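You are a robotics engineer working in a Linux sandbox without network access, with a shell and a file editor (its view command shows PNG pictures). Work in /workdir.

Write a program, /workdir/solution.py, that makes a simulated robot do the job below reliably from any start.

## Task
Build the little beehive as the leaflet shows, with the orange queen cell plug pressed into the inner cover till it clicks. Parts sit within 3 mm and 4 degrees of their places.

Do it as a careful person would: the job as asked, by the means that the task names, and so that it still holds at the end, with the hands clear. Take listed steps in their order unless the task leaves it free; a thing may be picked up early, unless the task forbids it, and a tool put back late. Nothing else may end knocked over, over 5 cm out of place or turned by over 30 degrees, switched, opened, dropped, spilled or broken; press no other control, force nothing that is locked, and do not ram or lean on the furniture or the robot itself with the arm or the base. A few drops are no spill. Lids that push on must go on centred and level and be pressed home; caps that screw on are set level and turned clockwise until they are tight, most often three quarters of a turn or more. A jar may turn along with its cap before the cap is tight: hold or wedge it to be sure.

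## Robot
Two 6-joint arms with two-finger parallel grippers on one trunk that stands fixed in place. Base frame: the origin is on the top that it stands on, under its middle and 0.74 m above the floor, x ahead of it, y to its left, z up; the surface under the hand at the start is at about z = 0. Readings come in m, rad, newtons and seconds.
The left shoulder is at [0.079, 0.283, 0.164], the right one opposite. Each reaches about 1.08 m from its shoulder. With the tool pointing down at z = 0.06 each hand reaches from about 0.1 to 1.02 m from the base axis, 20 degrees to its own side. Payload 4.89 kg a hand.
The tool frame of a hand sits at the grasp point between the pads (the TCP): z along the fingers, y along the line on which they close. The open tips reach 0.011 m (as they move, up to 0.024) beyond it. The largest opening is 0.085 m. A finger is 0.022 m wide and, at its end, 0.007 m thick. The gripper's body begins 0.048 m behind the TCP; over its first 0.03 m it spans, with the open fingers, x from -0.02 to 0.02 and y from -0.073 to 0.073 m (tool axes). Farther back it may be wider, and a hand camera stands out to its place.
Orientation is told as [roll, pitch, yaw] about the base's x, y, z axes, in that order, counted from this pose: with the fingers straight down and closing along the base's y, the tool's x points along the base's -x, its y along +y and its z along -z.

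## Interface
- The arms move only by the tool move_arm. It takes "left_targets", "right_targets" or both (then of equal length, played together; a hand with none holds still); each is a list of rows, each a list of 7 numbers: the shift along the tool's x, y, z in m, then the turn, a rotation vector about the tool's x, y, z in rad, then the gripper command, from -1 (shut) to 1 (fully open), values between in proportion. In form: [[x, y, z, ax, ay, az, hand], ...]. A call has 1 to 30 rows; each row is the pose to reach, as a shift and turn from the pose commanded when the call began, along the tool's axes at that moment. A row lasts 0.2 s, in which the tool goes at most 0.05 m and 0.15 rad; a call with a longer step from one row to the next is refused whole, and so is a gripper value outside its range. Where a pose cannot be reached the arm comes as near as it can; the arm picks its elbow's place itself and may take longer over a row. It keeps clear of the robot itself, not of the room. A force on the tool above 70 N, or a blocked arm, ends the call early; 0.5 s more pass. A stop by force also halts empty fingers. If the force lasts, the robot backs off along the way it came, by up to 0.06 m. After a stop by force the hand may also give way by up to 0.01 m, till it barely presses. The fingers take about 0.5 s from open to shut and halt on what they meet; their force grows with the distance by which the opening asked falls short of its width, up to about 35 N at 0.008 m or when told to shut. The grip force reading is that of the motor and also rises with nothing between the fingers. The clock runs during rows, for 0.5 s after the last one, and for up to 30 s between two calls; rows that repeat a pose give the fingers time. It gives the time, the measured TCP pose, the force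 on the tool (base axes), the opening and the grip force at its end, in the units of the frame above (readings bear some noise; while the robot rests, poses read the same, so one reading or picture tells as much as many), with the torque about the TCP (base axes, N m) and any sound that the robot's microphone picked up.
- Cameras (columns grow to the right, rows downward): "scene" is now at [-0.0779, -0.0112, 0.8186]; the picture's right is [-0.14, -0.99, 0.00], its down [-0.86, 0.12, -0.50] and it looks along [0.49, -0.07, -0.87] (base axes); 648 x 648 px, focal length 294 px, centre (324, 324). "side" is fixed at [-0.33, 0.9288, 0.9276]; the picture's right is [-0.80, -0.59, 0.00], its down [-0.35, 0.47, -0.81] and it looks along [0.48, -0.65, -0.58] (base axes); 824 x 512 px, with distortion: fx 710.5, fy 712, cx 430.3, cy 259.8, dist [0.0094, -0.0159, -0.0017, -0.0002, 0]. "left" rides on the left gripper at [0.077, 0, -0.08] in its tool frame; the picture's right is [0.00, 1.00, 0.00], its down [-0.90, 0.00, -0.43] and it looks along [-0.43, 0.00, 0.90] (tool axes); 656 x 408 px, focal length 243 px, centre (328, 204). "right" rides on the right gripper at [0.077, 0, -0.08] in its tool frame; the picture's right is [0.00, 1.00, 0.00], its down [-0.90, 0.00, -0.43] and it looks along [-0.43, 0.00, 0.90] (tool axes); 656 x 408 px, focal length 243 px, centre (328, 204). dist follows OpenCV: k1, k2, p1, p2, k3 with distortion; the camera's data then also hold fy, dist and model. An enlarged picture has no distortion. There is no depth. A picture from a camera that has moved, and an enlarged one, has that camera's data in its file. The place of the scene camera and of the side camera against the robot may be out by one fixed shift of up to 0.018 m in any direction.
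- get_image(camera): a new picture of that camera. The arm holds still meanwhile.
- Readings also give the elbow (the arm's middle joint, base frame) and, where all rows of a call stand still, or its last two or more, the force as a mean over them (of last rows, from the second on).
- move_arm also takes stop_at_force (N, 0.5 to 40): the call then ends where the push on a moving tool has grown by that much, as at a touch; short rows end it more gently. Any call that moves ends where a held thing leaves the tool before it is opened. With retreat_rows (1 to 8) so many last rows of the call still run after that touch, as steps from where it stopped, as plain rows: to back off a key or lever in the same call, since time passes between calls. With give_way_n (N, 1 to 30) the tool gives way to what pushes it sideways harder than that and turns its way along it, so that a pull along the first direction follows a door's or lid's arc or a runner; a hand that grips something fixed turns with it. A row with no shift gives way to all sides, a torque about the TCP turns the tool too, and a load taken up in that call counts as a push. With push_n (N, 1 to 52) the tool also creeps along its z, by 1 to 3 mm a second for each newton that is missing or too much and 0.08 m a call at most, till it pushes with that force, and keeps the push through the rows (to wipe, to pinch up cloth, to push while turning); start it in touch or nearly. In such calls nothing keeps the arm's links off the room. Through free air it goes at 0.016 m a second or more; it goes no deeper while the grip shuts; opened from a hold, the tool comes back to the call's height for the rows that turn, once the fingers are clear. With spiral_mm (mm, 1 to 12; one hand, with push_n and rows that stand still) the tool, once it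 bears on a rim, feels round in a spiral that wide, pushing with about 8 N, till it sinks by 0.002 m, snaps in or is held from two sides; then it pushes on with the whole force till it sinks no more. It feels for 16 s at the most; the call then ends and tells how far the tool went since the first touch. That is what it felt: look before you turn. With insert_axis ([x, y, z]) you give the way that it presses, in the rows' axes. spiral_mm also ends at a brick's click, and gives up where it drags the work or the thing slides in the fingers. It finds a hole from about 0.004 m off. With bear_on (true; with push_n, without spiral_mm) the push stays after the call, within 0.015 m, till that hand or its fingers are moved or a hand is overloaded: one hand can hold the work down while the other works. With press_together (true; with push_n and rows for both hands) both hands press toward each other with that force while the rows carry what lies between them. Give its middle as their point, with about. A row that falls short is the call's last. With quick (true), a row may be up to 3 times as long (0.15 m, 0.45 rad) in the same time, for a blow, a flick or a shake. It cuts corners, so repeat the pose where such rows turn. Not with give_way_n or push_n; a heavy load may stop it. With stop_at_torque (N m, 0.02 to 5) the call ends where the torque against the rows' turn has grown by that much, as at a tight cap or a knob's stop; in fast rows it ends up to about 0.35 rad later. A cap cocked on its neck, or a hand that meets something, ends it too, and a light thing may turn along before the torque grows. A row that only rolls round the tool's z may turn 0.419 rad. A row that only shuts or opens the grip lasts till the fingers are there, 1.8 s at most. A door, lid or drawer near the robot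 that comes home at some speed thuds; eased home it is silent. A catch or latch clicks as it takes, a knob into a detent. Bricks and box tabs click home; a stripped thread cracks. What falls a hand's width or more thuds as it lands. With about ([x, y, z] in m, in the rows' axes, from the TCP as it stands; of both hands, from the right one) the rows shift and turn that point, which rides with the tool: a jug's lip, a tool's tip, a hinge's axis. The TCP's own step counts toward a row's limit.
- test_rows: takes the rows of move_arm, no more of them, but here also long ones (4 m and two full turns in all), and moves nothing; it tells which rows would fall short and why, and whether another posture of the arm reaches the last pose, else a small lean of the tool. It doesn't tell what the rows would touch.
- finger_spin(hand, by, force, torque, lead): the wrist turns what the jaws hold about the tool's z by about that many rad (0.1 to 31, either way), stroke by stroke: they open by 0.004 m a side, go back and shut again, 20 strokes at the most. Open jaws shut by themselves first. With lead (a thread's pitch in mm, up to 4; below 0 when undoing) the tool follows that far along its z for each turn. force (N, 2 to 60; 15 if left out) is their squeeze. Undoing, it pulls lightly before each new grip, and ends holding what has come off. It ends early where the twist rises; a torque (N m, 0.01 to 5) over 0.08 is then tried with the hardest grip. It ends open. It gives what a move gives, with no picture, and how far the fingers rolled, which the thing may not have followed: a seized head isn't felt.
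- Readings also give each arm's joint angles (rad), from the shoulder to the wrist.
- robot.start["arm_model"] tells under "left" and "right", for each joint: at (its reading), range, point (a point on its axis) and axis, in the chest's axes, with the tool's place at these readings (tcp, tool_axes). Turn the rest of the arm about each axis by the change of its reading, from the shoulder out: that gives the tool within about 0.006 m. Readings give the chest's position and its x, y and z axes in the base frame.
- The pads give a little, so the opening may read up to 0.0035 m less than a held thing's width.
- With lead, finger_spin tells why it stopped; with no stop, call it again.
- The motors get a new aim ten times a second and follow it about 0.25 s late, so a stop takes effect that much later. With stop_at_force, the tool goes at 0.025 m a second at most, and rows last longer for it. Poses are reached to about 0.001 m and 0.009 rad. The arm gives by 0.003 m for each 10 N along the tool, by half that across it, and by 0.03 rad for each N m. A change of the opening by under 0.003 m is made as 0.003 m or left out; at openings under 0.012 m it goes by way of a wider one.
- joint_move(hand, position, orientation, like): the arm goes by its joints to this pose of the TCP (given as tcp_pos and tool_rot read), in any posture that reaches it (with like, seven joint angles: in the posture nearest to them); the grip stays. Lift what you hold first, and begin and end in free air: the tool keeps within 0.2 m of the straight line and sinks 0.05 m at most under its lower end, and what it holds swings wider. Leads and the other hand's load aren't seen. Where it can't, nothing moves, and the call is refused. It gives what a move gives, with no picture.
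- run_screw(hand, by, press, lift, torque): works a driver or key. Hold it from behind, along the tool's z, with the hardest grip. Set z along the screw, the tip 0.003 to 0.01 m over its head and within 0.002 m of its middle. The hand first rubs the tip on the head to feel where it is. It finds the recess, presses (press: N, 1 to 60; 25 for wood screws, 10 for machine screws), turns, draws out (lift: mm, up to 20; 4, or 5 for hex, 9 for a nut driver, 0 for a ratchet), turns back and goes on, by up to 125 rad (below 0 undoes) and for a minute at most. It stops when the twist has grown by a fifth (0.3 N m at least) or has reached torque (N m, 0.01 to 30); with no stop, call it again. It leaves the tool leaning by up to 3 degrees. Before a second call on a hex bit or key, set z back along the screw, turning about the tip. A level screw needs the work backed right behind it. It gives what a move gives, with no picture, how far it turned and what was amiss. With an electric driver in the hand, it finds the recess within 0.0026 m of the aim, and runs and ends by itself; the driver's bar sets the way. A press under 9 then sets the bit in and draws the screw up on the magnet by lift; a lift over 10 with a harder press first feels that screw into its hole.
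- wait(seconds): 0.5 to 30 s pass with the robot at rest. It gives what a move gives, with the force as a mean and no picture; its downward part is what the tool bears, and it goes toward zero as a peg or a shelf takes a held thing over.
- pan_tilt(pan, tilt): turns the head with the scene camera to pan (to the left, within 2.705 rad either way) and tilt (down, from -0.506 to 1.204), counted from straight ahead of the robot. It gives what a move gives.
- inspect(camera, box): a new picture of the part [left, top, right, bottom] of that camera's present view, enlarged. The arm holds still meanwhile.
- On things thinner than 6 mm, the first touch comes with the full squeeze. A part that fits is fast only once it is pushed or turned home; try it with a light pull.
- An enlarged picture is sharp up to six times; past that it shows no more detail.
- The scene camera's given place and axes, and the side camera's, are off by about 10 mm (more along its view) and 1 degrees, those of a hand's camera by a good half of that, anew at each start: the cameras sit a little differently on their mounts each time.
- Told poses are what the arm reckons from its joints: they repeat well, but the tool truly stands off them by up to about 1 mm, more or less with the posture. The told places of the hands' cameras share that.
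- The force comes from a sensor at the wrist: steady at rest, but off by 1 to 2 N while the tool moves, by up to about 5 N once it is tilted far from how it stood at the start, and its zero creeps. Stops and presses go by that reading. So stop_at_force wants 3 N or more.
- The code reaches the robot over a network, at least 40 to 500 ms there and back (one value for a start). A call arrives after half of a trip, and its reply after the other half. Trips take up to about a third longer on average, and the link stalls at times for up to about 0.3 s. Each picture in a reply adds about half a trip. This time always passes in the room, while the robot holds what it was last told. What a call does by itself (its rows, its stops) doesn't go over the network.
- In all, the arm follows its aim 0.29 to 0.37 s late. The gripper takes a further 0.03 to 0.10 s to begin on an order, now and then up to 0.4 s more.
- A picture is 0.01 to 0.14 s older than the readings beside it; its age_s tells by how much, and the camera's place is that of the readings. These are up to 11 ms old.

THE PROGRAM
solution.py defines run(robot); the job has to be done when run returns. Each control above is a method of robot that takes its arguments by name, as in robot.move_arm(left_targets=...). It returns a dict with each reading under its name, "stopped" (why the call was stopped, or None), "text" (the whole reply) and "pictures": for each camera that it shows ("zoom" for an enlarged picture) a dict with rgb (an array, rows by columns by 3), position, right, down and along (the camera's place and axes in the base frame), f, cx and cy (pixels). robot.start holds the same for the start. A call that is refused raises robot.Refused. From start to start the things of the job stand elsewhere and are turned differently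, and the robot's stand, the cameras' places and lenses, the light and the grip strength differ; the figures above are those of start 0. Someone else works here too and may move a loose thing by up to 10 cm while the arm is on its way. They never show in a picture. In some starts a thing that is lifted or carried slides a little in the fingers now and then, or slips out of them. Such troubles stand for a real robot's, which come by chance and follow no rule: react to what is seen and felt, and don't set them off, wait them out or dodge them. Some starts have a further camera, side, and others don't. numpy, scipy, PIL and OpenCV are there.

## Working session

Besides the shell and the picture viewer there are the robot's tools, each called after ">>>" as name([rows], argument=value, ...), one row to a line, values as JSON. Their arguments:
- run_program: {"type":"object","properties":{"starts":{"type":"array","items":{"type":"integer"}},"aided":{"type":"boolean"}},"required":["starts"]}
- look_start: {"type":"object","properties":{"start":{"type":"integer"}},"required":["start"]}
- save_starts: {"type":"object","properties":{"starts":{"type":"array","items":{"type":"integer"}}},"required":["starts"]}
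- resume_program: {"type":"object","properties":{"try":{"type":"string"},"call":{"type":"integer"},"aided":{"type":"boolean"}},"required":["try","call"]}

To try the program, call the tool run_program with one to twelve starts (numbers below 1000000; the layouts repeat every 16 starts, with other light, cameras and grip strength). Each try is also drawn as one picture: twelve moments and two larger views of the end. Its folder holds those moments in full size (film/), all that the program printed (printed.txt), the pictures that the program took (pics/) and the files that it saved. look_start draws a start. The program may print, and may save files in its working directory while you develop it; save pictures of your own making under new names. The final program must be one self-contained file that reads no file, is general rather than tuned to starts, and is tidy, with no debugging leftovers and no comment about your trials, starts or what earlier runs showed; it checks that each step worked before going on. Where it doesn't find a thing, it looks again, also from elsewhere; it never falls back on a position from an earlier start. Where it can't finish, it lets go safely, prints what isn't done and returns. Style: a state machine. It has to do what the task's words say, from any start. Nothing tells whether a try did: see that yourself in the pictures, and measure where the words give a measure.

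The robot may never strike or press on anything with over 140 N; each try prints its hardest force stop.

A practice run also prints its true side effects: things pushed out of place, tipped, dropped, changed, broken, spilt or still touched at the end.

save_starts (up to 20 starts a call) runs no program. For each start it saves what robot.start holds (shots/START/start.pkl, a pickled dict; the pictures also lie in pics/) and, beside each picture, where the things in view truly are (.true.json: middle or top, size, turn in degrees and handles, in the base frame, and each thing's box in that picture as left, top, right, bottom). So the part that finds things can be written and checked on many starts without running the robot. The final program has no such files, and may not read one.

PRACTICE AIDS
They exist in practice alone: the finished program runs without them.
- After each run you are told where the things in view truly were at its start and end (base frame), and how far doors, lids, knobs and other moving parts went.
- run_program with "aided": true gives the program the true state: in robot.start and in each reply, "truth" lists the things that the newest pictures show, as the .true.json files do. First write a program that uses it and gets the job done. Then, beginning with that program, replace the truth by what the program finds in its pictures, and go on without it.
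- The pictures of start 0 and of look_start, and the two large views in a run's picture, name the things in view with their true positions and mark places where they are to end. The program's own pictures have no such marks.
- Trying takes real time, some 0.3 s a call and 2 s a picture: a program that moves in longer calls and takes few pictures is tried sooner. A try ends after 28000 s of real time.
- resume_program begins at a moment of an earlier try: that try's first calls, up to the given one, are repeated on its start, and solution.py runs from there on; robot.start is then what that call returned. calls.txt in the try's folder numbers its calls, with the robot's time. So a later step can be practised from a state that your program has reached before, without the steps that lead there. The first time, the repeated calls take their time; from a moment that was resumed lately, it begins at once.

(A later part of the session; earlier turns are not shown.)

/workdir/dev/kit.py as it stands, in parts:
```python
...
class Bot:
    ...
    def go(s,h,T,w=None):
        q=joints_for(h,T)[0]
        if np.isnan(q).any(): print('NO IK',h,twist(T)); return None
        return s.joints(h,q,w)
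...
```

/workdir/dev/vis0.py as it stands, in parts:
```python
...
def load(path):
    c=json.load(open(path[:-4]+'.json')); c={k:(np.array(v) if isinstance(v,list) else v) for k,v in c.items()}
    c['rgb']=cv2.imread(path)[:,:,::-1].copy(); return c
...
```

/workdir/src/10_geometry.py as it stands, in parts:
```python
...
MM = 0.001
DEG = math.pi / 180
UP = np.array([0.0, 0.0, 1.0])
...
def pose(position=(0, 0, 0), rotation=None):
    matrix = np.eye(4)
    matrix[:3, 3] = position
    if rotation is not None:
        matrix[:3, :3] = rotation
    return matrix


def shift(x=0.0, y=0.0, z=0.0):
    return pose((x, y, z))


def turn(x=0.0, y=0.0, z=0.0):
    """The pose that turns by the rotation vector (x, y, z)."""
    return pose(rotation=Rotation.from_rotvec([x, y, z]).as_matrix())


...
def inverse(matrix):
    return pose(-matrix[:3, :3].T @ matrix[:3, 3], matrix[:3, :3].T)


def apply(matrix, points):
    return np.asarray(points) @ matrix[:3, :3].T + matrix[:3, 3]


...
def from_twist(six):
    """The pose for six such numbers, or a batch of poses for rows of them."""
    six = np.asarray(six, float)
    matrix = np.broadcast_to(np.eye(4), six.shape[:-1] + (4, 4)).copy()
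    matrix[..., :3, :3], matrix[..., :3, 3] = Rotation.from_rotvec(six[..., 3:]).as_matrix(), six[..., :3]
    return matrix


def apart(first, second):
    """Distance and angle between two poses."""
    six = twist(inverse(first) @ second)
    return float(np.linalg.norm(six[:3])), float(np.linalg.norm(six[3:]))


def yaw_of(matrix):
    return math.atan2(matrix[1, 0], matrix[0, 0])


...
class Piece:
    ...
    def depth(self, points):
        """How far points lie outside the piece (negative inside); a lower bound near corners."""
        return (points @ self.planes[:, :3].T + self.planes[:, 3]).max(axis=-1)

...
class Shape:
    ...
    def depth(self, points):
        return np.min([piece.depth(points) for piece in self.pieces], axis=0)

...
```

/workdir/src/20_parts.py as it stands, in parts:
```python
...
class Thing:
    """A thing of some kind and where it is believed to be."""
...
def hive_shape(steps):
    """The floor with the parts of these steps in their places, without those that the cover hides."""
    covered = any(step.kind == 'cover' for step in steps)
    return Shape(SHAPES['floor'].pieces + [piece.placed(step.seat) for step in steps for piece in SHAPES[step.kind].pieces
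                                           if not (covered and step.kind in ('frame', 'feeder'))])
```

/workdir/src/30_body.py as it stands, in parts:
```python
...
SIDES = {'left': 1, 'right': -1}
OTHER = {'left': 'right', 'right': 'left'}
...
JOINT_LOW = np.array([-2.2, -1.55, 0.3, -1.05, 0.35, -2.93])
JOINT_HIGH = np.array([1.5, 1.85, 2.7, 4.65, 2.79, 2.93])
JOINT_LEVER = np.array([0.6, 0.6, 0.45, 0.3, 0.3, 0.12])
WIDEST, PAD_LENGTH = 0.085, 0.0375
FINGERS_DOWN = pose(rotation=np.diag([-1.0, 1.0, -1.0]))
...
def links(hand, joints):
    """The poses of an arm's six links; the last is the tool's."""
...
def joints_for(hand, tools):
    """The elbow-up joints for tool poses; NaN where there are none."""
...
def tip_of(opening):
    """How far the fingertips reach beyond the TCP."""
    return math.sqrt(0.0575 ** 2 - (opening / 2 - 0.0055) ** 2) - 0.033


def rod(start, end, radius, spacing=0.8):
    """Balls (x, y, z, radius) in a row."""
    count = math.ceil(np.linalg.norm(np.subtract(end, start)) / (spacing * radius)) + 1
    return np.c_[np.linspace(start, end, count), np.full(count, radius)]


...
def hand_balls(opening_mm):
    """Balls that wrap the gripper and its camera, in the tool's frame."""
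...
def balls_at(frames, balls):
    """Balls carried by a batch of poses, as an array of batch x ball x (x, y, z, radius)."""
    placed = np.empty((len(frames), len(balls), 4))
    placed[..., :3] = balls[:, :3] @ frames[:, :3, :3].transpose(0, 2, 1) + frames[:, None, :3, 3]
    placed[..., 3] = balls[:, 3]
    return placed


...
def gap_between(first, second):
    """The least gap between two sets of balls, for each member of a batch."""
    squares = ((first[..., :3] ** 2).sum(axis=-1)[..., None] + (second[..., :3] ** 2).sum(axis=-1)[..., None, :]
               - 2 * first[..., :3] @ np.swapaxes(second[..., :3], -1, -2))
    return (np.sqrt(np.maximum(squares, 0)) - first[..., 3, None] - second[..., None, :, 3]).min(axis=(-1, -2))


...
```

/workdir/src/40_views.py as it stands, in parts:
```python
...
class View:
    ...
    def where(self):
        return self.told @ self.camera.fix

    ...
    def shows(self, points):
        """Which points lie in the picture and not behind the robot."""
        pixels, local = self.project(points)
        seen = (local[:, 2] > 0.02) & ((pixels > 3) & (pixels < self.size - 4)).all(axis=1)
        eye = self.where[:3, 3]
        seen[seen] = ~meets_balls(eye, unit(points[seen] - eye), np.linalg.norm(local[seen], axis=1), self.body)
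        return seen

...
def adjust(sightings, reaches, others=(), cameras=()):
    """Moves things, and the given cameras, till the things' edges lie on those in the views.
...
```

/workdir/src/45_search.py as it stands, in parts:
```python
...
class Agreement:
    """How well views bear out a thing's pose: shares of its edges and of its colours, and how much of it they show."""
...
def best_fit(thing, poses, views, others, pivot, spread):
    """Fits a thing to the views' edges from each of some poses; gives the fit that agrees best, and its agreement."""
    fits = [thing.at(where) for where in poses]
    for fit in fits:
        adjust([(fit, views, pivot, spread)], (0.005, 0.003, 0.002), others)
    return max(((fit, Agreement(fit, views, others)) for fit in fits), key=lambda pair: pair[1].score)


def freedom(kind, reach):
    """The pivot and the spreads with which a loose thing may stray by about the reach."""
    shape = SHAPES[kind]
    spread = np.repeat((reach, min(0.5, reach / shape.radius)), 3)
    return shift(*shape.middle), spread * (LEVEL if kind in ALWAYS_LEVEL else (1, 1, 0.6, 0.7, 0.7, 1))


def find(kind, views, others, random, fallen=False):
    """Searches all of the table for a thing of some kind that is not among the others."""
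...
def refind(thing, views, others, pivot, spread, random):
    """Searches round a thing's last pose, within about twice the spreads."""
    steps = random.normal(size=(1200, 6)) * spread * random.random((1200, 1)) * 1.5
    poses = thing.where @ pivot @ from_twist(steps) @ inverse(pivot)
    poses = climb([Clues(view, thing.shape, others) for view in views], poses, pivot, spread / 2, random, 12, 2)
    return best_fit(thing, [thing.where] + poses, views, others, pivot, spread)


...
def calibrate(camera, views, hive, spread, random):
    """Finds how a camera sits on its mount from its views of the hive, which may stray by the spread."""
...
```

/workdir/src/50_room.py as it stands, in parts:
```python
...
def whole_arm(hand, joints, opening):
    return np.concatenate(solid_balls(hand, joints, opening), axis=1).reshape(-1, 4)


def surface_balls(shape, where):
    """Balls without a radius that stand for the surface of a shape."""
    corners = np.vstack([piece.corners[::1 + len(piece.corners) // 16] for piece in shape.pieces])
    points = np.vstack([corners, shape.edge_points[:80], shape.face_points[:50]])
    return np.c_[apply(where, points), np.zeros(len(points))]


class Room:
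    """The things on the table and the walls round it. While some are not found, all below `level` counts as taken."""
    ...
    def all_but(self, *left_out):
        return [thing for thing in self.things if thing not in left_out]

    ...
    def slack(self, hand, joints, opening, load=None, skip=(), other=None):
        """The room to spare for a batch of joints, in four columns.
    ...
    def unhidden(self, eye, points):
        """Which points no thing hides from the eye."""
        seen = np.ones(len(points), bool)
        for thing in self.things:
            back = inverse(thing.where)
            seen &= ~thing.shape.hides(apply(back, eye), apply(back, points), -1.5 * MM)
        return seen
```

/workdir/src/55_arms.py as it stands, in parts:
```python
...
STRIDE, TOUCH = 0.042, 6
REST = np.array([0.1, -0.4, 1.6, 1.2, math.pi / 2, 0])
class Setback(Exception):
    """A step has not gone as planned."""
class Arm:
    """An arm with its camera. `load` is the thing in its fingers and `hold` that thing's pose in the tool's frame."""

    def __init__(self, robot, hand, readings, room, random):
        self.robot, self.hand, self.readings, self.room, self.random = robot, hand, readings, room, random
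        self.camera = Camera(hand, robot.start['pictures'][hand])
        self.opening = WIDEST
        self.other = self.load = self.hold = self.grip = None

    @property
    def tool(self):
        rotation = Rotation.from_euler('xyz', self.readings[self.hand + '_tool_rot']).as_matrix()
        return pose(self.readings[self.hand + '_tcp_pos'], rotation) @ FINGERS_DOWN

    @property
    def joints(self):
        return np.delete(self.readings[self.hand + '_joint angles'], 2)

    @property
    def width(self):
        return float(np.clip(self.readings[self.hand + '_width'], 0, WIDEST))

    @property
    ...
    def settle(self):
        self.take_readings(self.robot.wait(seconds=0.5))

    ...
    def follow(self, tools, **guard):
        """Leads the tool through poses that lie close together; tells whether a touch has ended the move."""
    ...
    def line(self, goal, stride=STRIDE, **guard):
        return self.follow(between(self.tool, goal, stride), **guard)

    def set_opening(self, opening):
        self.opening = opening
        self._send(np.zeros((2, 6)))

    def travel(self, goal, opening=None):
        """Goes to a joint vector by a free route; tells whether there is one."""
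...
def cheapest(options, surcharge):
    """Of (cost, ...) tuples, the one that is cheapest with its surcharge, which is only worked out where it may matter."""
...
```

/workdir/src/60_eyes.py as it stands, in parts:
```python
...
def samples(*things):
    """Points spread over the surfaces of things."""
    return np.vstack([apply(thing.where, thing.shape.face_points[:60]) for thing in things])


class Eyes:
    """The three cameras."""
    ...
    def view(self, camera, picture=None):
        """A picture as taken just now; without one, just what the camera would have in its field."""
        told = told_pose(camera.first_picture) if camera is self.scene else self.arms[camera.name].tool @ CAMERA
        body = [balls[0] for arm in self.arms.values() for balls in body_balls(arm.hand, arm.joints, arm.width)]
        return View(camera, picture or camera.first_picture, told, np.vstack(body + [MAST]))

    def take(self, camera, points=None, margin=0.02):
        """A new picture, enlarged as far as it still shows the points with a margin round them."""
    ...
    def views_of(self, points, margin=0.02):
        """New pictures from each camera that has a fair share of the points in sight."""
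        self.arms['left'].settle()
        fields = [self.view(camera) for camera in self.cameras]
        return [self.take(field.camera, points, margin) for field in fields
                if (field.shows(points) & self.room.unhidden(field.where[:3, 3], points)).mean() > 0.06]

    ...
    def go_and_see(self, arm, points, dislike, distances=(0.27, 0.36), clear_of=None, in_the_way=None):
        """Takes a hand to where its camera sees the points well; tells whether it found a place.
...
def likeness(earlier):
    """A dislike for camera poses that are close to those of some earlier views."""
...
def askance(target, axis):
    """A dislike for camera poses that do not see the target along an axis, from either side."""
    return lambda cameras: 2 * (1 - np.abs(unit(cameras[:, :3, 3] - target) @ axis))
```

```bash
cd /workdir; cat > src/65_survey.py <<'E'


# ---------------------------------------------------------------- keeping track of where things are

TABLE_CORNERS = np.array(list(itertools.product((0.0, 0.75), (-0.65, 0.65), (0.0, 0.2))))
RACKS = {'board rack': ('vent board', 'side board', 'side board', 'entrance board'), 'frame rack': ('frame',) * 3}
SEARCH_ORDER = ('leaflet', 'roof', 'feeder', 'side board', 'entrance board', 'vent board', 'cover', 'frame', 'plug')


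def convincing(agreement):
    return agreement.edges > 0.55 and agreement.colours > 0.3 and agreement.shown > 0.25


def rolled_level(plug):
    """The same pose of a plug, rolled about its own axis till its y axis is level."""
    return plug @ turn(z=math.atan2(plug[2, 1], plug[2, 0]))


class Surveyor:
    """Finds the hive and the loose things, and measures them again when asked."""

    def __init__(self, eyes, arms, room, random):
        self.eyes, self.arms, self.room, self.random = eyes, arms, room, random
        self.hive = None

    def get_bearings(self):
        """Finds the hive and uses it to learn how the cameras sit; gives the views that this took."""
        self.room.level = 0.15
        self.room.least_pan = {hand: min(arm.joints[0], REST[0]) - 0.005 for hand, arm in self.arms.items()}
        self._find_hive()
        y = self.hive.middle[1]
        self.room.side_walls = (min(y - 0.66, -0.5), max(y + 0.66, 0.5))
        views = []
        for arm in self.arms.values():
            views += self._calibrate_hand(arm, np.array([0.03, 0.03, 0.03, 0.03, 0.03, 0.05]) * LEVEL / (30 if views else 1))
        self.arms['left'].settle()
        if not calibrate(self.eyes.scene, [self.eyes.take(self.eyes.scene, self.hive.corners)], self.hive, np.full(6, 1e-5), self.random):
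            raise Setback('the scene camera does not show the hive where the hands saw it')
        return views

    def _find_hive(self):
        for arm in self.arms.values():
            arm.rest()
        self.arms['left'].settle()
        views = [self.eyes.take(self.eyes.scene, TABLE_CORNERS)]
        leaflet = find('leaflet', views, [], self.random)[0]
        self.room.things = [leaflet] if leaflet else []
        for arm in [None, *self.arms.values()] * 2:
            if arm and self.eyes.go_and_see(arm, np.array([[0.3, 0, 0.05], [0.5, 0, 0.05]]), likeness(views), (0.4, 0.5)):
                arm.settle()
                views.append(self.eyes.take(arm.camera))
            self.hive, agreement = find('floor', views[-1:], self.room.things, self.random)
            if self.hive and agreement.edges > 0.45 and agreement.colours > 0.3:
                self.room.things.append(self.hive)
                return
        raise Setback('the hive floor is not to be seen')

    def _calibrate_hand(self, arm, spread):
        views = []
        for wanted in (5, 7, 9):
            for _ in range(wanted - len(views)):
                if self.eyes.go_and_see(arm, samples(self.hive), likeness(views), (0.29, 0.36)):
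                    arm.settle()
                    views.append(self.eyes.take(arm.camera))
            if calibrate(arm.camera, views[-6:], self.hive, spread, self.random) >= 4:
                arm.rest()
                return views
        raise Setback(f'the pictures of the {arm.hand} hand do not agree on the hive')

    def survey(self, kinds, views=()):
        """Accounts for the hive and for loose things of these kinds, looking again wherever one is in doubt."""
        wanted, views = collections.Counter([*kinds, 'leaflet']), list(views)
        for arm in self.arms.values():
            arm.rest()
        self.arms['left'].settle()
        middle = self.hive.middle[1]
        for side in (1, -1):
            region = np.array(list(itertools.product((0.02, 0.62), (middle - side * 0.1, middle + side * 0.5), (0, 0.12))))
            views.append(self.eyes.take(self.eyes.scene, region))
        for arm in self.arms.values():
            views += self._look_at(np.array([0.27, middle + SIDES[arm.hand] * 0.25, 0.04]), 0.18, views, arm)
        self.locate_hive(views)
        for _ in range(6):
            doubts = self._take_stock(wanted, views)
            if not doubts:
                break
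            for spot, radius in doubts[:2]:
                views += self._look_at(spot, radius, views)
        self._add_racks()
        self.room.level, self.room.least_pan = 0.0, dict.fromkeys(SIDES, JOINT_LOW[0])

    def _look_at(self, spot, radius, earlier, arm=None):
        """New views of a ball, from a place where no camera has been yet."""
        points = spot + radius * self.random.uniform(-1, 1, (60, 3)) * (1, 1, 0.3)
        points[:, 2] = np.maximum(points[:, 2], 0.005)
        arms = sorted(self.arms.values(), key=lambda arm: -SIDES[arm.hand] * spot[1] + self.random.normal() * 0.08)
        for arm in [arm] if arm else arms:
            if not arm.load and self.eyes.go_and_see(arm, points, likeness(earlier), (0.22 + radius / 2, 0.32 + radius / 2)):
                arm.settle()
                return [self.eyes.take(arm.camera, points, 0.06)]
        return []

    def _loose(self):
        loads = [arm.load for arm in self.arms.values()]
        return [thing for thing in self.room.all_but(self.hive, *loads) if thing.kind not in RACKS]

    def _take_stock(self, wanted, views):
        """Checks the known things and searches for the missing ones; gives balls in which to look for those still missing."""
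        rejected = self._weed(views)
        for fallen in (False, True):
            for kind in SEARCH_ORDER:
                for _ in range(wanted[kind] - sum(thing.kind == kind for thing in self.room.things)):
                    thing, agreement = find(kind, views, self.room.things, self.random, fallen and kind != 'leaflet')
                    if thing and agreement.score > 0:
                        self.room.things.append(thing)
            rejected = self._weed(views)
            missing = wanted - collections.Counter(thing.kind for thing in self.room.things)
            if not missing:
                return []
        return [(thing.middle, thing.shape.radius + 0.03) for thing in rejected[:1]] + [(self._least_seen_spot(views), 0.15)]

    def _weed(self, views):
        """Fits the loose things to the views, and takes those out of the room that the views do not bear out."""
        rejected = []
        for thing in self._loose():
            others = self.room.all_but(thing)
            near = [view for view in views if view.shows(samples(thing)).mean() > 0.2]
            adjust([(thing, near, *freedom(thing.kind, 0.005))], (0.003, 0.002), others)
            if not convincing(Agreement(thing, near, others)):
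                self.room.things.remove(thing)
                rejected.append(thing)
        return rejected

    def _least_seen_spot(self, views):
        spots = self.random.uniform((0.0, -0.5, 0.01), (0.68, 0.5, 0.01), (600, 3)) + (0, self.hive.middle[1], 0)
        spots = spots[self.room.gap(np.c_[spots, np.zeros(len(spots))][:, None]) > 0.005]
        sharpness = sum((view.shows(spots) & self.room.unhidden(view.where[:3, 3], spots))
                        * view.focal / np.linalg.norm(spots - view.where[:3, 3], axis=1) for view in views)
        return spots[np.argmin(sharpness)]

    def _add_racks(self):
        """The racks have the table's colour, so they are placed by the parts that stand in them."""
        for rack, kinds in RACKS.items():
            standing = [thing for thing in self._loose() if thing.kind in kinds and thing.where[2, 2] > 0.95 and thing.where[2, 3] < 0.015]
            feet = np.array([thing.where[:2, 3] for thing in standing])
            if len(standing) == len(kinds) and np.ptp(feet, axis=0).max() < 0.16 and all(thing.kind != rack for thing in self.room.things):
                self.room.things.append(Thing(rack, shift(*feet.mean(axis=0)) @ turn(z=yaw_of(standing[0].where))))

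    def locate_hive(self, views):
        """Measures the hive anew, searching round its last place if it is no longer there."""
        others = self.room.all_but(self.hive)
        views = [view for view in views if view.shows(samples(self.hive)).mean() > 0.15]
        fit, agreement = best_fit(self.hive, [self.hive.where], views, others, *freedom('floor', 0.003))
        for reach in (0.012, 0.05):
            if agreement.edges < 0.65:
                fit, agreement = refind(fit, views, others, *freedom('floor', reach), self.random)
        if not convincing(agreement):
            raise Setback('the hive is not where it was')
        self.hive.where = fit.where

    def measure(self, thing, views, pivot, spread):
        """Measures a thing anew, within about twice the spreads of its last pose."""
        fit, agreement = refind(thing, views, self.room.all_but(thing), pivot, spread, self.random)
        if not convincing(agreement):
            raise Setback(f'the {thing.kind} is not where it was')
        thing.where = fit.where

    def measure_hold(self, arm, views):
        """Measures how far a load has slid and swung between the pads."""
        round_grip = arm.load.kind in ('cover', 'plug')
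        spread = np.array([0.008, 0.0007, 0.008, 0.012, 0.1, 0.06 if round_grip else 0.012])
        self.measure(arm.load, views, inverse(arm.hold) @ shift(z=0.012), spread)
        arm.hold = inverse(arm.tool) @ arm.load.where
E
cat > src/70_grips.py <<'E'


# ---------------------------------------------------------------- grips, and choosing among them

Grip = collections.namedtuple('Grip', 'tool width opening release flaw')
Plan = collections.namedtuple('Plan', 'cost arm thing grip')
X, Y = np.eye(3)[:2]
LEANS = (0, -15, 15, -30, 30, -45, 45, -60, 60)
APPROACH, HOVER, HANDOVER = 0.07, 0.172, 3.0
PLUG_PROUD = 0.01


def pinches(rims, inward, across, width, depth, play=10, release=7, leans=LEANS, flaw=0.0):
    """Grips that close along `across` and reach inward from points on a part's rim; the first point is the best.

    Sizes are in mm and leans in degrees. Each finger stands off by `play` on its way in and by `release` on its way out.
    """
    axes = pose(rotation=np.c_[np.cross(across, inward), across, inward])
    grips = []
    for rim, lean, flip in itertools.product(np.array(rims, float), leans, (0, math.pi)):
        reach = (depth / 2 - 11 * abs(math.sin(lean * DEG))) / math.cos(lean * DEG) * MM - tip_of(width * MM)
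        tool = shift(*(rim + inward * depth / 2) * MM) @ axes @ turn(y=lean * DEG) @ shift(z=reach) @ turn(z=flip)
        grips.append(Grip(tool, width * MM, (width + 2 * play) * MM, (width + 2 * release) * MM,
                          flaw + np.linalg.norm(rim - rims[0]) / 45 + abs(lean) / 45))
    return grips


def board_grips(kind):
    half = SHAPES[kind].high[0] / MM
    along, few = [x for x in (0, -20, 20, -40, 40, -80, 80) if abs(x) < half], (0, -35, 35)
    grips = pinches([(x, 0, BOARD_HEIGHT) for x in along], -UP, Y, 8, 36)
    grips += pinches([(x, 0, BOARD_HEIGHT) for x in along], -UP, Y, 8, 20, play=4, leans=few, flaw=1.5)
    grips += pinches([(x, 0, 0) for x in (0, -40, 40)], UP, Y, 8, 24, leans=few, flaw=1)
    for side in (-1, 1):
        grips += pinches([(side * half, 0, z) for z in (60, 25, 90)], -side * X, Y, 8, 22, leans=few, flaw=1)
        if kind != 'side board':
            grips += pinches([(x, 4 * side, 114) for x in (0, -40, 40)], -side * Y, X, 16, 7, 4, 4, (0,), flaw=2)
    return grips


def hanging_grips(kind):
    """Grips for the parts that hang by a top bar."""
    frame, few = kind == 'frame', (0, -35, 35)
    grips = pinches([(0, y, FRAME_HEIGHT) for y in (0, -20, 20, -40, 40)], -UP, X, 22, 30 if frame else 20, 9, 3.5)
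    width = 16 if frame else 30
    grips += pinches([(0, y, 0) for y in (0, -35, 35)], UP, X, width, 22, leans=few, flaw=1)
    for side in (-1, 1):
        grips += pinches([(0, side * 59, z) for z in (50, 22)], -side * Y, X, width, 22, leans=few, flaw=1)
        if frame:
            grips += pinches([(11 * side, y, 94) for y in (0, -30, 30)], -side * X, UP, 12, 7.5, 6, 6, (0, -12, 12), flaw=2)
            grips += pinches([(8 * side, y, 4) for y in (0, -30, 30)], -side * X, UP, 8, 5, 6, 6, (0,), flaw=3)
        else:
            grips += pinches([(15 * side, y, 39) for y in (0, -25, 25)], -side * X, UP, 78, 11, 1.5, 1.5, (0,), flaw=2)
        grips += [grip for end in (-1, 1) for grip in pinches([(11 * side, 71 * end, 94)], -side * X, UP, 12, 19, 6, 6, (0,), flaw=3)]
    return grips


def cover_grips():
    grips = []
    for angle in np.arange(12) * math.pi / 12:
        across = math.cos(angle) * X + math.sin(angle) * Y
        grips += pinches([(0, 0, KNOB_TOP)], -UP, across, 22, 14, leans=(0, -15, 15, -30, 30))
    for side in (-1, 1):
        grips += pinches([(x, 79 * side, 9) for x in (0, -50, 50)], -side * Y, UP, 6, 15, leans=(0, -30, 30), flaw=1)
        grips += pinches([(109 * side, y, 9) for y in (0, -40, 40)], -side * X, UP, 6, 22, leans=(0, -30, 30), flaw=2)
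    return grips


def roof_grips():
    grips = pinches([(x, 0, HANDLE_TOP) for x in (0, -12, 12)], -UP, Y, 18, 19, leans=LEANS[:7])
    grips += pinches([(0, 0, HANDLE_TOP)], -UP, X, 70, 19, 7, 7, LEANS[:5], flaw=1)
    for side in (-1, 1):
        grips += pinches([(x, 86 * side, 0) for x in (0, -50, 50)], UP, Y, 6, 30, leans=(0, -30, 30), flaw=1)
        grips += pinches([(116 * side, y, 0) for y in (0, -40, 40)], UP, X, 6, 30, leans=(0, -30, 30), flaw=1.5)
    return grips


def plug_grips():
    """Pinches across the head, and across the stem for a plug that has to change hands."""
    grips = []
    for height, width, slants, flaw in ((37, 22, (45, 30, 60, 15, 0, 75, 90), 0), (14, 9.5, (90, 120, 150, 180), 2)):
        for roll, slant, flip in itertools.product(np.arange(8) * math.pi / 4, slants, (0, math.pi)):
            tool = (shift(z=height * MM) @ turn(z=roll) @ turn(y=math.pi - slant * DEG)
                    @ shift(z=5.5 * MM - tip_of(width * MM)) @ turn(z=flip))
            grips.append(Grip(tool, width * MM, (width + 18) * MM, (width + 12) * MM, flaw + abs(slant - slants[0]) / 60))
    return grips


GRIPS = {**{kind: board_grips(kind) for kind in ('vent board', 'side board', 'entrance board')},
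         'frame': hanging_grips('frame'), 'feeder': hanging_grips('feeder'),
         'cover': cover_grips(), 'roof': roof_grips(), 'plug': plug_grips()}


def way_in(tool):
    return np.array([tool @ shift(z=-APPROACH * share) for share in (1, 0.5, 0.2, 0)])


def way_down(kind, seat, held_at):
    """Tool poses from the hover down to where a part is let go, and on along the hand's way out."""
    tool = shift(z=PLUG_PROUD * (kind == 'plug')) @ seat @ held_at
    drop = HOVER - seat[2, 3] - PLUG_PROUD * (kind == 'plug')
    return np.array([shift(z=drop * share) @ tool for share in (1, 0.5, 0.15)] + list(way_in(tool)[::-1]))


class Planner:
    """Chooses hands, grips and handovers. It avoids tool poses at which something has gone wrong."""

    def __init__(self, room, random):
        self.room, self.random, self.mishaps = room, random, []

    def tightness(self, arm, tools, opening, load=None, skip=(), other=None):
        """A cost for leading a hand through some poses: the less room, the higher."""
        joints = joints_for(arm.hand, tools)
        if not (np.isfinite(joints).all() and np.abs(joints - joints[0]).max() < 1.2):
            return math.inf
        upper, rest, hand, arms = self.room.slack(arm.hand, joints, opening, load, skip, other).min(axis=0)
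        if min(upper, rest, hand + 0.004, arms - 0.003) < 0:
            return math.inf
        leeway = np.minimum(joints - JOINT_LOW, JOINT_HIGH - joints).min()
        repeats = sum(any(distance < 0.015 and angle < 0.2 for distance, angle in (apart(mishap, tool) for tool in tools))
                      for mishap in self.mishaps)
        return (np.interp(hand, (-0.004, 0, 0.002), (6, 1, 0)) + np.interp(min(upper, rest), (0, 0.015), (0.5, 0))
                + np.interp(leeway, (0, 0.25), (1, 0)) + 0.7 * repeats)

    def picking(self, arm, thing, grip):
        tool = thing.where @ grip.tool
        if arm.other.load is thing:
            giver = whole_arm(arm.other.hand, arm.other.joints, arm.other.grip.release)
            return self.tightness(arm, way_in(tool), grip.opening, other=giver)
        cost = self.tightness(arm, way_in(tool), grip.opening)
        if cost < math.inf:
            cost += self.tightness(arm, [shift(z=rise) @ tool for rise in (0.025, 0.05)], grip.width, skip=[thing])
        return cost

    def placing(self, arm, thing, grip, seats):
        """The cost of seating a thing that is held by a grip, and the best of the seats."""
        joints = joints_for(arm.hand, seats @ grip.tool)
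        options = [(0.3 * np.linalg.norm((row - REST)[3:] * JOINT_LEVER[3:]), seat) for row, seat in zip(joints, seats) if np.isfinite(row).all()]
        return cheapest(options, lambda seat: self.tightness(arm, way_down(thing.kind, seat, grip.tool), grip.release, skip=[thing])) or (math.inf, None)

    def burden(self, thing):
        """A cost for a thing that lies under another."""
        lifted = np.array([surface_balls(thing.shape, shift(z=rise) @ thing.where) for rise in (0.008, 0.016, 0.028, 0.04)])
        racks = [other for other in self.room.things if other.kind in RACKS]
        return np.interp(self.room.gap(lifted, [thing] + racks).min(), (-0.003, -0.001), (8, 0))

    def takers(self, kind, grip):
        """The grips by which the other hand could take a thing that one hand holds by this grip."""
        def solid(opening):
            return np.vstack([hand_balls(round(opening / MM))[::2], rod((0, 0, -0.15), (0, 0, -0.25), 0.06)])

        giver = balls_at(grip.tool[None], solid(grip.release))[0]
        return [taker for taker in GRIPS[kind]
                if gap_between(balls_at(way_in(taker.tool)[::3], solid(taker.opening)), giver).min() > 0.006]

    def onward(self, thing, seats):
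        """A function that tells what it costs to get a thing from a hand's grip to its seat, through other hands if need be."""
        known = {}

        def direct(arm, grip):
            if (arm, id(grip)) not in known:
                known[arm, id(grip)] = self.placing(arm, thing, grip, seats)[0]
            return known[arm, id(grip)]

        def cost(arm, grip, handovers=True):
            if direct(arm, grip) < math.inf or not handovers:
                return direct(arm, grip)
            after = cheapest([(taker.flaw, taker) for taker in self.takers(thing.kind, grip)], functools.partial(direct, arm.other))
            return HANDOVER + min(after[0] if after else math.inf, HANDOVER + 2)

        return cost

    def pick(self, things, arms, seats, preference):
        """The best way to take one of some things that are alike; None if no hand can take any."""
        onward, options = self.onward(things[0], seats), []
        for thing in things:
            grips, base = GRIPS[thing.kind], self.burden(thing) + preference(thing)
            for arm in arms:
                joints = joints_for(arm.hand, thing.where @ np.array([grip.tool for grip in grips]))
                effort = 0.3 * np.linalg.norm((joints - REST) * JOINT_LEVER, axis=1)
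                options += [(base + grip.flaw + cost, arm, thing, grip) for grip, cost in zip(grips, effort) if np.isfinite(cost)]
        for handovers in (False, True):
            def surcharge(arm, thing, grip):
                cost = self.picking(arm, thing, grip)
                return cost + onward(arm, grip, handovers) if cost < math.inf else cost

            choice = cheapest(options, surcharge)
            if choice and (handovers or choice[0] - preference(choice[2]) < 2 * HANDOVER):
                return Plan(*choice)
        return None

    def meeting(self, giver, seats):
        """Joints at which a hand can offer its load to the other; None if there are none."""
        thing, taker, count = giver.load, giver.other, 6000
        places = self.random.uniform((0.28, -0.2, 0.3), (0.52, 0.2, 0.48), (count, 3))
        poses = from_twist(np.c_[places, Rotation.random(count, self.random).as_rotvec()]) @ shift(*-thing.shape.middle)
        offers = joints_for(giver.hand, poses @ giver.grip.tool)
        poses, offers = poses[np.isfinite(offers[:, 0])], offers[np.isfinite(offers[:, 0])]
        lever = (poses[:, :3, :3] @ (thing.shape.middle - apply(giver.grip.tool, (0, 0, 0.015))))
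        strain = 8 * np.linalg.norm(lever[:, :2], axis=1) + 4 * np.maximum(0, lever[:, 2]) + np.linalg.norm((offers - REST) * JOINT_LEVER, axis=1)
        onward = self.onward(thing, seats)

        @functools.cache
        def offering(k):
            spare = self.room.slack(giver.hand, offers[k], giver.width, giver.load_balls, [thing])[0]
            return whole_arm(giver.hand, offers[k], giver.grip.release) if (spare >= (0, 0.01, 0.04, 0.04)).all() else None

        def surcharge(grip, choices):
            efforts = strain + np.linalg.norm((joints_for(taker.hand, poses @ grip.tool) - REST) * JOINT_LEVER, axis=1)
            for k in np.argsort(efforts)[:min(12, np.isfinite(efforts).sum())]:
                if offering(k) is not None and self.tightness(taker, way_in(poses[k] @ grip.tool), grip.opening, skip=[thing], other=offering(k)) < 0.4:
                    choices.append(offers[k])
                    return 0.5 * efforts[k] + onward(taker, grip)
            return math.inf

        choice = cheapest([(grip.flaw, grip, []) for grip in self.takers(thing.kind, giver.grip)], surcharge)
        return choice[2][0] if choice else None
E
cat > src/80_job.py <<'E'


# ---------------------------------------------------------------- the job, as a state machine

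MOST_SETBACKS, MOST_STATES_PER_STEP = 7, 90


class Job:
    """Each state is a method that gives the next state. A setback leads to `recover`."""

    def __init__(self, robot):
        self.robot, self.random, self.room = robot, np.random.default_rng(0), Room()
        readings = dict(robot.start)
        self.arms = {hand: Arm(robot, hand, readings, self.room, self.random) for hand in SIDES}
        for hand, arm in self.arms.items():
            arm.other = self.arms[OTHER[hand]]
        self.eyes = Eyes(robot, self.arms, self.room, self.random)
        self.surveyor = Surveyor(self.eyes, self.arms, self.room, self.random)
        self.planner = Planner(self.room, self.random)
        self.done, self.setbacks, self.states, self.jams = 0, 0, 0, 0
        self.plan = self.seat = self.picked_at = None
        self.oriented = self.clicked = False

    def run(self):
        state = self.get_bearings
        while state:
            self.states += 1
            try:
                state = state()
            except (Setback, self.robot.Refused) as setback:
                print(f'Setback: {setback}')
                self.setbacks += 1
                state = self.recover
            if state and (self.setbacks > MOST_SETBACKS or self.states > MOST_STATES_PER_STEP):
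                state = self.give_up()

    @property
    def step(self):
        return STEPS[self.done]

    @property
    def hive(self):
        return self.surveyor.hive

    @property
    def seats(self):
        return self.hive.where @ self.step.variants

    @property
    def holder(self):
        return next((arm for arm in self.arms.values() if arm.load), None)

    # ---- states

    def get_bearings(self):
        views = self.surveyor.get_bearings()
        self.oriented = True
        self.surveyor.survey([step.kind for step in STEPS], views)
        return self.choose

    def choose(self):
        """Ticks off a part that sits in its place, or decides how to take the next one."""
        if self.done == len(STEPS):
            return self.finish
        things = [thing for thing in self.room.things if thing.kind == self.step.kind]
        for thing in things:
            aside, above, angle = self._misfit(thing)
            if thing.kind == 'plug' and aside < 0.008 and above < 0.022 and angle < 20 * DEG and not (self.clicked and above < 0.002 or above < 0.0007):
                self.plan = Plan(0, None, thing, None)
                return self.press
            if math.hypot(aside, above) < 0.0027 and angle < 3.5 * DEG:
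                return self._tick_off(thing)
        if not things:
            raise Setback(f'the {self.step.name} is not to be seen')
        if self.step.kind == 'plug':
            things[0].where = rolled_level(things[0].where)
        self.plan = self.planner.pick(things, self.arms.values(), self.seats, lambda thing: -20 * self._on_hive(thing))
        if self.plan is None:
            raise Setback(f'no hand can take the {self.step.name} as it lies')
        return self.reach

    def reach(self):
        """Brings the open hand before the part and makes sure that the part is still there."""
        _, arm, thing, grip = self.plan
        way = way_in(thing.where @ grip.tool)
        if not arm.other.load:
            self._post_watcher(arm, thing, grip, self.planner.placing(arm, thing, grip, self.seats)[1], way)
        self._go(arm, way[0], grip.opening)
        before = thing.at(thing.where)
        views = self.eyes.views_of(samples(thing), 0.035)
        if arm.other.load:
            self.surveyor.measure_hold(arm.other, views)
        else:
            self.surveyor.measure(thing, views, *freedom(thing.kind, 0.006))
        if thing.kind == 'plug' and not arm.other.load:
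            thing.where = rolled_level(thing.where)
        if np.linalg.norm(thing.corners - before.corners, axis=1).max() > 0.008 or self.planner.picking(arm, thing, grip) > self.plan.cost + 21:
            return self.take_over if arm.other.load else self.choose
        return self.grasp

    def grasp(self):
        _, arm, thing, grip = self.plan
        way = way_in(thing.where @ grip.tool)
        arm.line(way[0])
        arm.line(way[1], 0.012)
        if arm.line(way[-1], 0.004, stop_at_force=TOUCH):
            if apart(arm.tool, way[-1])[0] > 0.004:
                self._back_out(arm, way[-1], f'the fingers met something on their way to the {self.step.name}')
            arm.line(arm.tool @ shift(z=-0.001))
        held_at = grip.tool @ shift(z=(inverse(way[-1]) @ arm.tool)[2, 3])
        arm.set_opening(0)
        if not -0.0045 < arm.width - grip.width < 0.003:
            arm.set_opening(max(grip.opening, min(WIDEST, arm.width + 0.008)))
            self._back_out(arm, way[-1], f'the fingers did not close on the {self.step.name}')
        arm.load, arm.hold, arm.grip = thing, inverse(held_at), grip._replace(tool=held_at)
        if arm.other.load:
            self._let_go(arm.other)
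            return self.carry
        self.picked_at = thing.where
        return self.lift

    def lift(self):
        arm = self.holder
        rise = HOVER - arm.load.bottom if self._on_hive(arm.load) else 0.05
        arm.line(shift(z=max(rise, 0.02)) @ arm.tool, 0.01)
        return self.carry

    def carry(self):
        """Takes the part over its place, with the other hand's camera watching."""
        arm = self.holder
        self.seat = self.planner.placing(arm, arm.load, arm.grip, self.seats)[1]
        if self.seat is None:
            return self.offer
        self._post_watcher(arm, arm.load, arm.grip, self.seat)
        self._go(arm, way_down(arm.load.kind, self.seat, arm.grip.tool)[0])
        return self.align

    def offer(self):
        """Holds the part out to the other hand, since this grip cannot seat it."""
        arm = self.holder
        joints = self.planner.meeting(arm, self.seats)
        if joints is None:
            raise Setback(f'the {self.step.name} cannot change hands')
        arm.other.rest()
        self._go(arm, links(arm.hand, joints)[-1][0])
        self.eyes.go_and_see(arm.other, samples(arm.load), askance(arm.load.middle, arm.tool[:3, 1]))
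        self.surveyor.measure_hold(arm, self.eyes.views_of(samples(arm.load), 0.05))
        return self.take_over

    def take_over(self):
        arm = self.holder
        self.plan = self.planner.pick([arm.load], [arm.other], self.seats, lambda thing: 0)
        return self.reach if self.plan else self.offer

    def align(self):
        """Measures the part against the hive and corrects, till little is left to correct."""
        arm = self.holder
        self._measure_load(arm)
        self.seat = min(self.seats, key=lambda seat: apart(seat, arm.load.where)[1])
        way = way_down(arm.load.kind, self.seat, arm.grip.tool)
        if self.planner.tightness(arm, way, arm.grip.release, skip=[arm.load]) == math.inf:
            return self.carry
        distance, angle = apart(arm.tool, way[0])
        arm.line(way[0], 0.02)
        return self.align if distance > 0.02 or angle > 7 * DEG else self.lower

    def lower(self):
        """Lowers the part by feel; one that stops short is lifted and aligned again."""
        arm, plug = self.holder, self.step.kind == 'plug'
        goal = way_down(arm.load.kind, self.seat, arm.grip.tool)[3]
        if self.jams:
            goal = shift(*self.random.normal(size=2) * 0.0004 * min(self.jams, 3)) @ goal
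        heights = [arm.tool[2, 3] - goal[2, 3]]
        while heights[-1] > (0.001 if plug else -0.006):
            bottom = heights[-1] + self.seat[2, 3]
            heights.append(heights[-1] - (0.0025 if 0.125 < bottom < 0.15 or heights[-1] < 0.03 else 0.005))
        arm.follow([shift(z=height) @ goal for height in heights[1:]], stop_at_force=TOUCH + 2 * min(self.jams, 3))
        if arm.tool[2, 3] - goal[2, 3] > (0.008 if plug else 0.003):
            self._measure_load(arm)
            if self._misfit(arm.load)[1] > (PLUG_PROUD + 0.008 if plug else 0.003):
                self.jams += 1
                arm.line(shift(z=HOVER - arm.load.bottom) @ arm.tool, 0.01)
                return self.align
        return self.release

    def release(self):
        arm = self.holder
        self.plan = Plan(0, arm, arm.load, arm.grip)
        self._let_go(arm)
        return self.check

    def press(self):
        """Presses the plug home with the tips of the shut fingers."""
        plug, options = self.plan.thing, []
        flush = self.hive.where @ self.step.seat @ shift(z=PLUG_TOP * MM)
        for arm, yaw, lean in itertools.product(self.arms.values(), np.arange(12) * math.pi / 6, (0, 10, 20)):
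            tool = flush @ turn(z=yaw) @ turn(y=lean * DEG) @ FINGERS_DOWN @ shift(z=-tip_of(0))
            joints = joints_for(arm.hand, tool)[0]
            if np.isfinite(joints).all():
                options.append((lean / 5 + np.linalg.norm((joints - arm.joints) * JOINT_LEVER), arm, tool))
        choice = cheapest(options, lambda arm, tool: self.planner.tightness(arm, [shift(z=0.05) @ tool, tool], 0, skip=[plug]))
        if choice is None:
            raise Setback('no hand can press the plug')
        _, arm, tool = choice
        self._go(arm, shift(z=0.05) @ tool, 0)
        arm.line(shift(z=self._misfit(plug)[1] + 0.008) @ tool, 0.01)
        for force in (12, 24, 36):
            arm.line(shift(z=-0.014) @ tool, 0.002, stop_at_force=force)
            self.clicked = self.clicked or arm.heard_click
            arm.line(shift(z=0.006) @ arm.tool)
            if self.clicked:
                break
        arm.line(shift(z=0.07) @ tool)
        arm.set_opening(WIDEST)
        return self.check

    def check(self):
        """Measures the part that has just been let go."""
        thing = self.plan.thing
        views = self.eyes.views_of(samples(thing, self.hive))
        self.surveyor.locate_hive(views)
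        self.surveyor.measure(thing, views, *freedom(thing.kind, 0.006))
        return self.choose

    def recover(self):
        """Looks at everything again and goes on from what is found."""
        if not self.oriented:
            return self.get_bearings
        if self.done == len(STEPS):
            return self.finish
        self.surveyor.survey([step.kind for step in STEPS[self.done:]])
        return self.carry if self.holder else self.choose

    def finish(self):
        if not all([arm.rest() for arm in self.arms.values()]):
            raise Setback('the hands cannot get clear')
        print('The hive is built.')

    def give_up(self):
        """Puts down what is held, takes the hands clear and tells what is left."""
        for action in (self._put_back, *(arm.rest for arm in self.arms.values())):
            try:
                action()
            except (Setback, self.robot.Refused) as setback:
                print(f'Setback: {setback}')
        print('Not done:', ', '.join(step.name for step in STEPS[self.done:]) or 'taking the hands clear')

    # ---- helpers of the states

    def _misfit(self, thing):
        """How far a thing is beside and above the present step's place, and how far it is turned from it."""
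        seat = min(self.seats, key=lambda seat: apart(seat, thing.where)[1])
        offset = thing.middle - apply(seat, thing.shape.middle)
        angle = math.acos(min(1.0, thing.where[2, 2])) if thing.kind == 'plug' else apart(seat, thing.where)[1]
        return math.hypot(*offset[:2]), offset[2], angle

    def _on_hive(self, thing):
        return self.hive.shape.box.depth(apply(inverse(self.hive.where), thing.middle * (1, 1, 0) + (0, 0, 0.05))) < 0

    def _tick_off(self, thing):
        print(f'In place: {self.step.name}')
        self.room.things.remove(thing)
        self.done += 1
        self.hive.shape = hive_shape(STEPS[:self.done])
        self.setbacks = self.states = self.jams = 0
        self.planner.mishaps.clear()
        return self.choose

    def _go(self, arm, tool, opening=None):
        """Travels to a tool pose; the other arm makes way if need be."""
        joints = joints_for(arm.hand, tool)[0]
        if np.isfinite(joints).all():
            if self.room.slack(arm.hand, joints, WIDEST, other=arm.other.balls)[0, 3] < 0.02 and not arm.other.load:
                self.eyes.go_and_see(arm.other, samples(self.hive), likeness([]), clear_of=whole_arm(arm.hand, joints, WIDEST))
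            if arm.travel(joints, opening) or not arm.other.load and arm.other.rest() and arm.travel(joints, opening):
                return
        self.planner.mishaps += [tool] * 3
        raise Setback(f'the {arm.hand} arm finds no way')

    def _post_watcher(self, arm, thing, grip, seat, way=()):
        """Takes the other hand out of this one's way, to where it sees the part over the hive from the side."""
        down = way_down(thing.kind, seat, grip.tool)[::3] if seat is not None else []
        joints = joints_for(arm.hand, [*down, *way[::3]])
        clear_of = whole_arm(arm.hand, joints[np.isfinite(joints[:, 0])], grip.opening)
        if seat is None:
            self.eyes.go_and_see(arm.other, samples(thing), likeness([]), clear_of=clear_of)
            return
        hovering = thing.at(down[0] @ inverse(grip.tool))
        self.eyes.go_and_see(arm.other, samples(hovering, self.hive), askance(hovering.middle, down[0][:3, 1]), (0.3, 0.42),
                             np.vstack([clear_of, surface_balls(thing.shape, hovering.where)]), whole_arm(arm.hand, joints[0], grip.width))

    def _measure_load(self, arm):
        views = self.eyes.views_of(samples(arm.load, self.hive))
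        self.surveyor.measure_hold(arm, views)
        self.surveyor.locate_hive(views)
        arm.grip = arm.grip._replace(tool=inverse(arm.hold))

    def _back_out(self, arm, tool, reason):
        self.planner.mishaps.append(tool)
        arm.line(tool @ shift(z=-APPROACH), 0.012)
        raise Setback(reason)

    def _let_go(self, arm):
        arm.load = None
        arm.set_opening(arm.grip.release)
        arm.line(arm.tool @ shift(z=-APPROACH), 0.012)

    def _put_back(self):
        arm = self.holder
        if arm:
            joints = joints_for(arm.hand, shift(z=0.06) @ self.picked_at @ arm.grip.tool)[0]
            if np.isfinite(joints).all():
                arm.travel(joints)
            arm.line(shift(z=-arm.load.bottom - 0.005) @ arm.tool, 0.004, stop_at_force=TOUCH)
            self._let_go(arm)


def run(robot):
    Job(robot).run()
E
python - <<'E'
def sub(path,old,new):
    s=open(path).read(); assert s.count(old)==1,(path,old,s.count(old)); open(path,'w').write(s.replace(old,new))
p='/workdir/src/55_arms.py'
sub(p,'''    @property
    def load_balls''','''    @property
    def heard_click(self):
        return any(word in (self.readings.get('heard') or '') for word in ('snap', 'click'))

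    @property
    def load_balls''')
E
```

```text
(no output)
```

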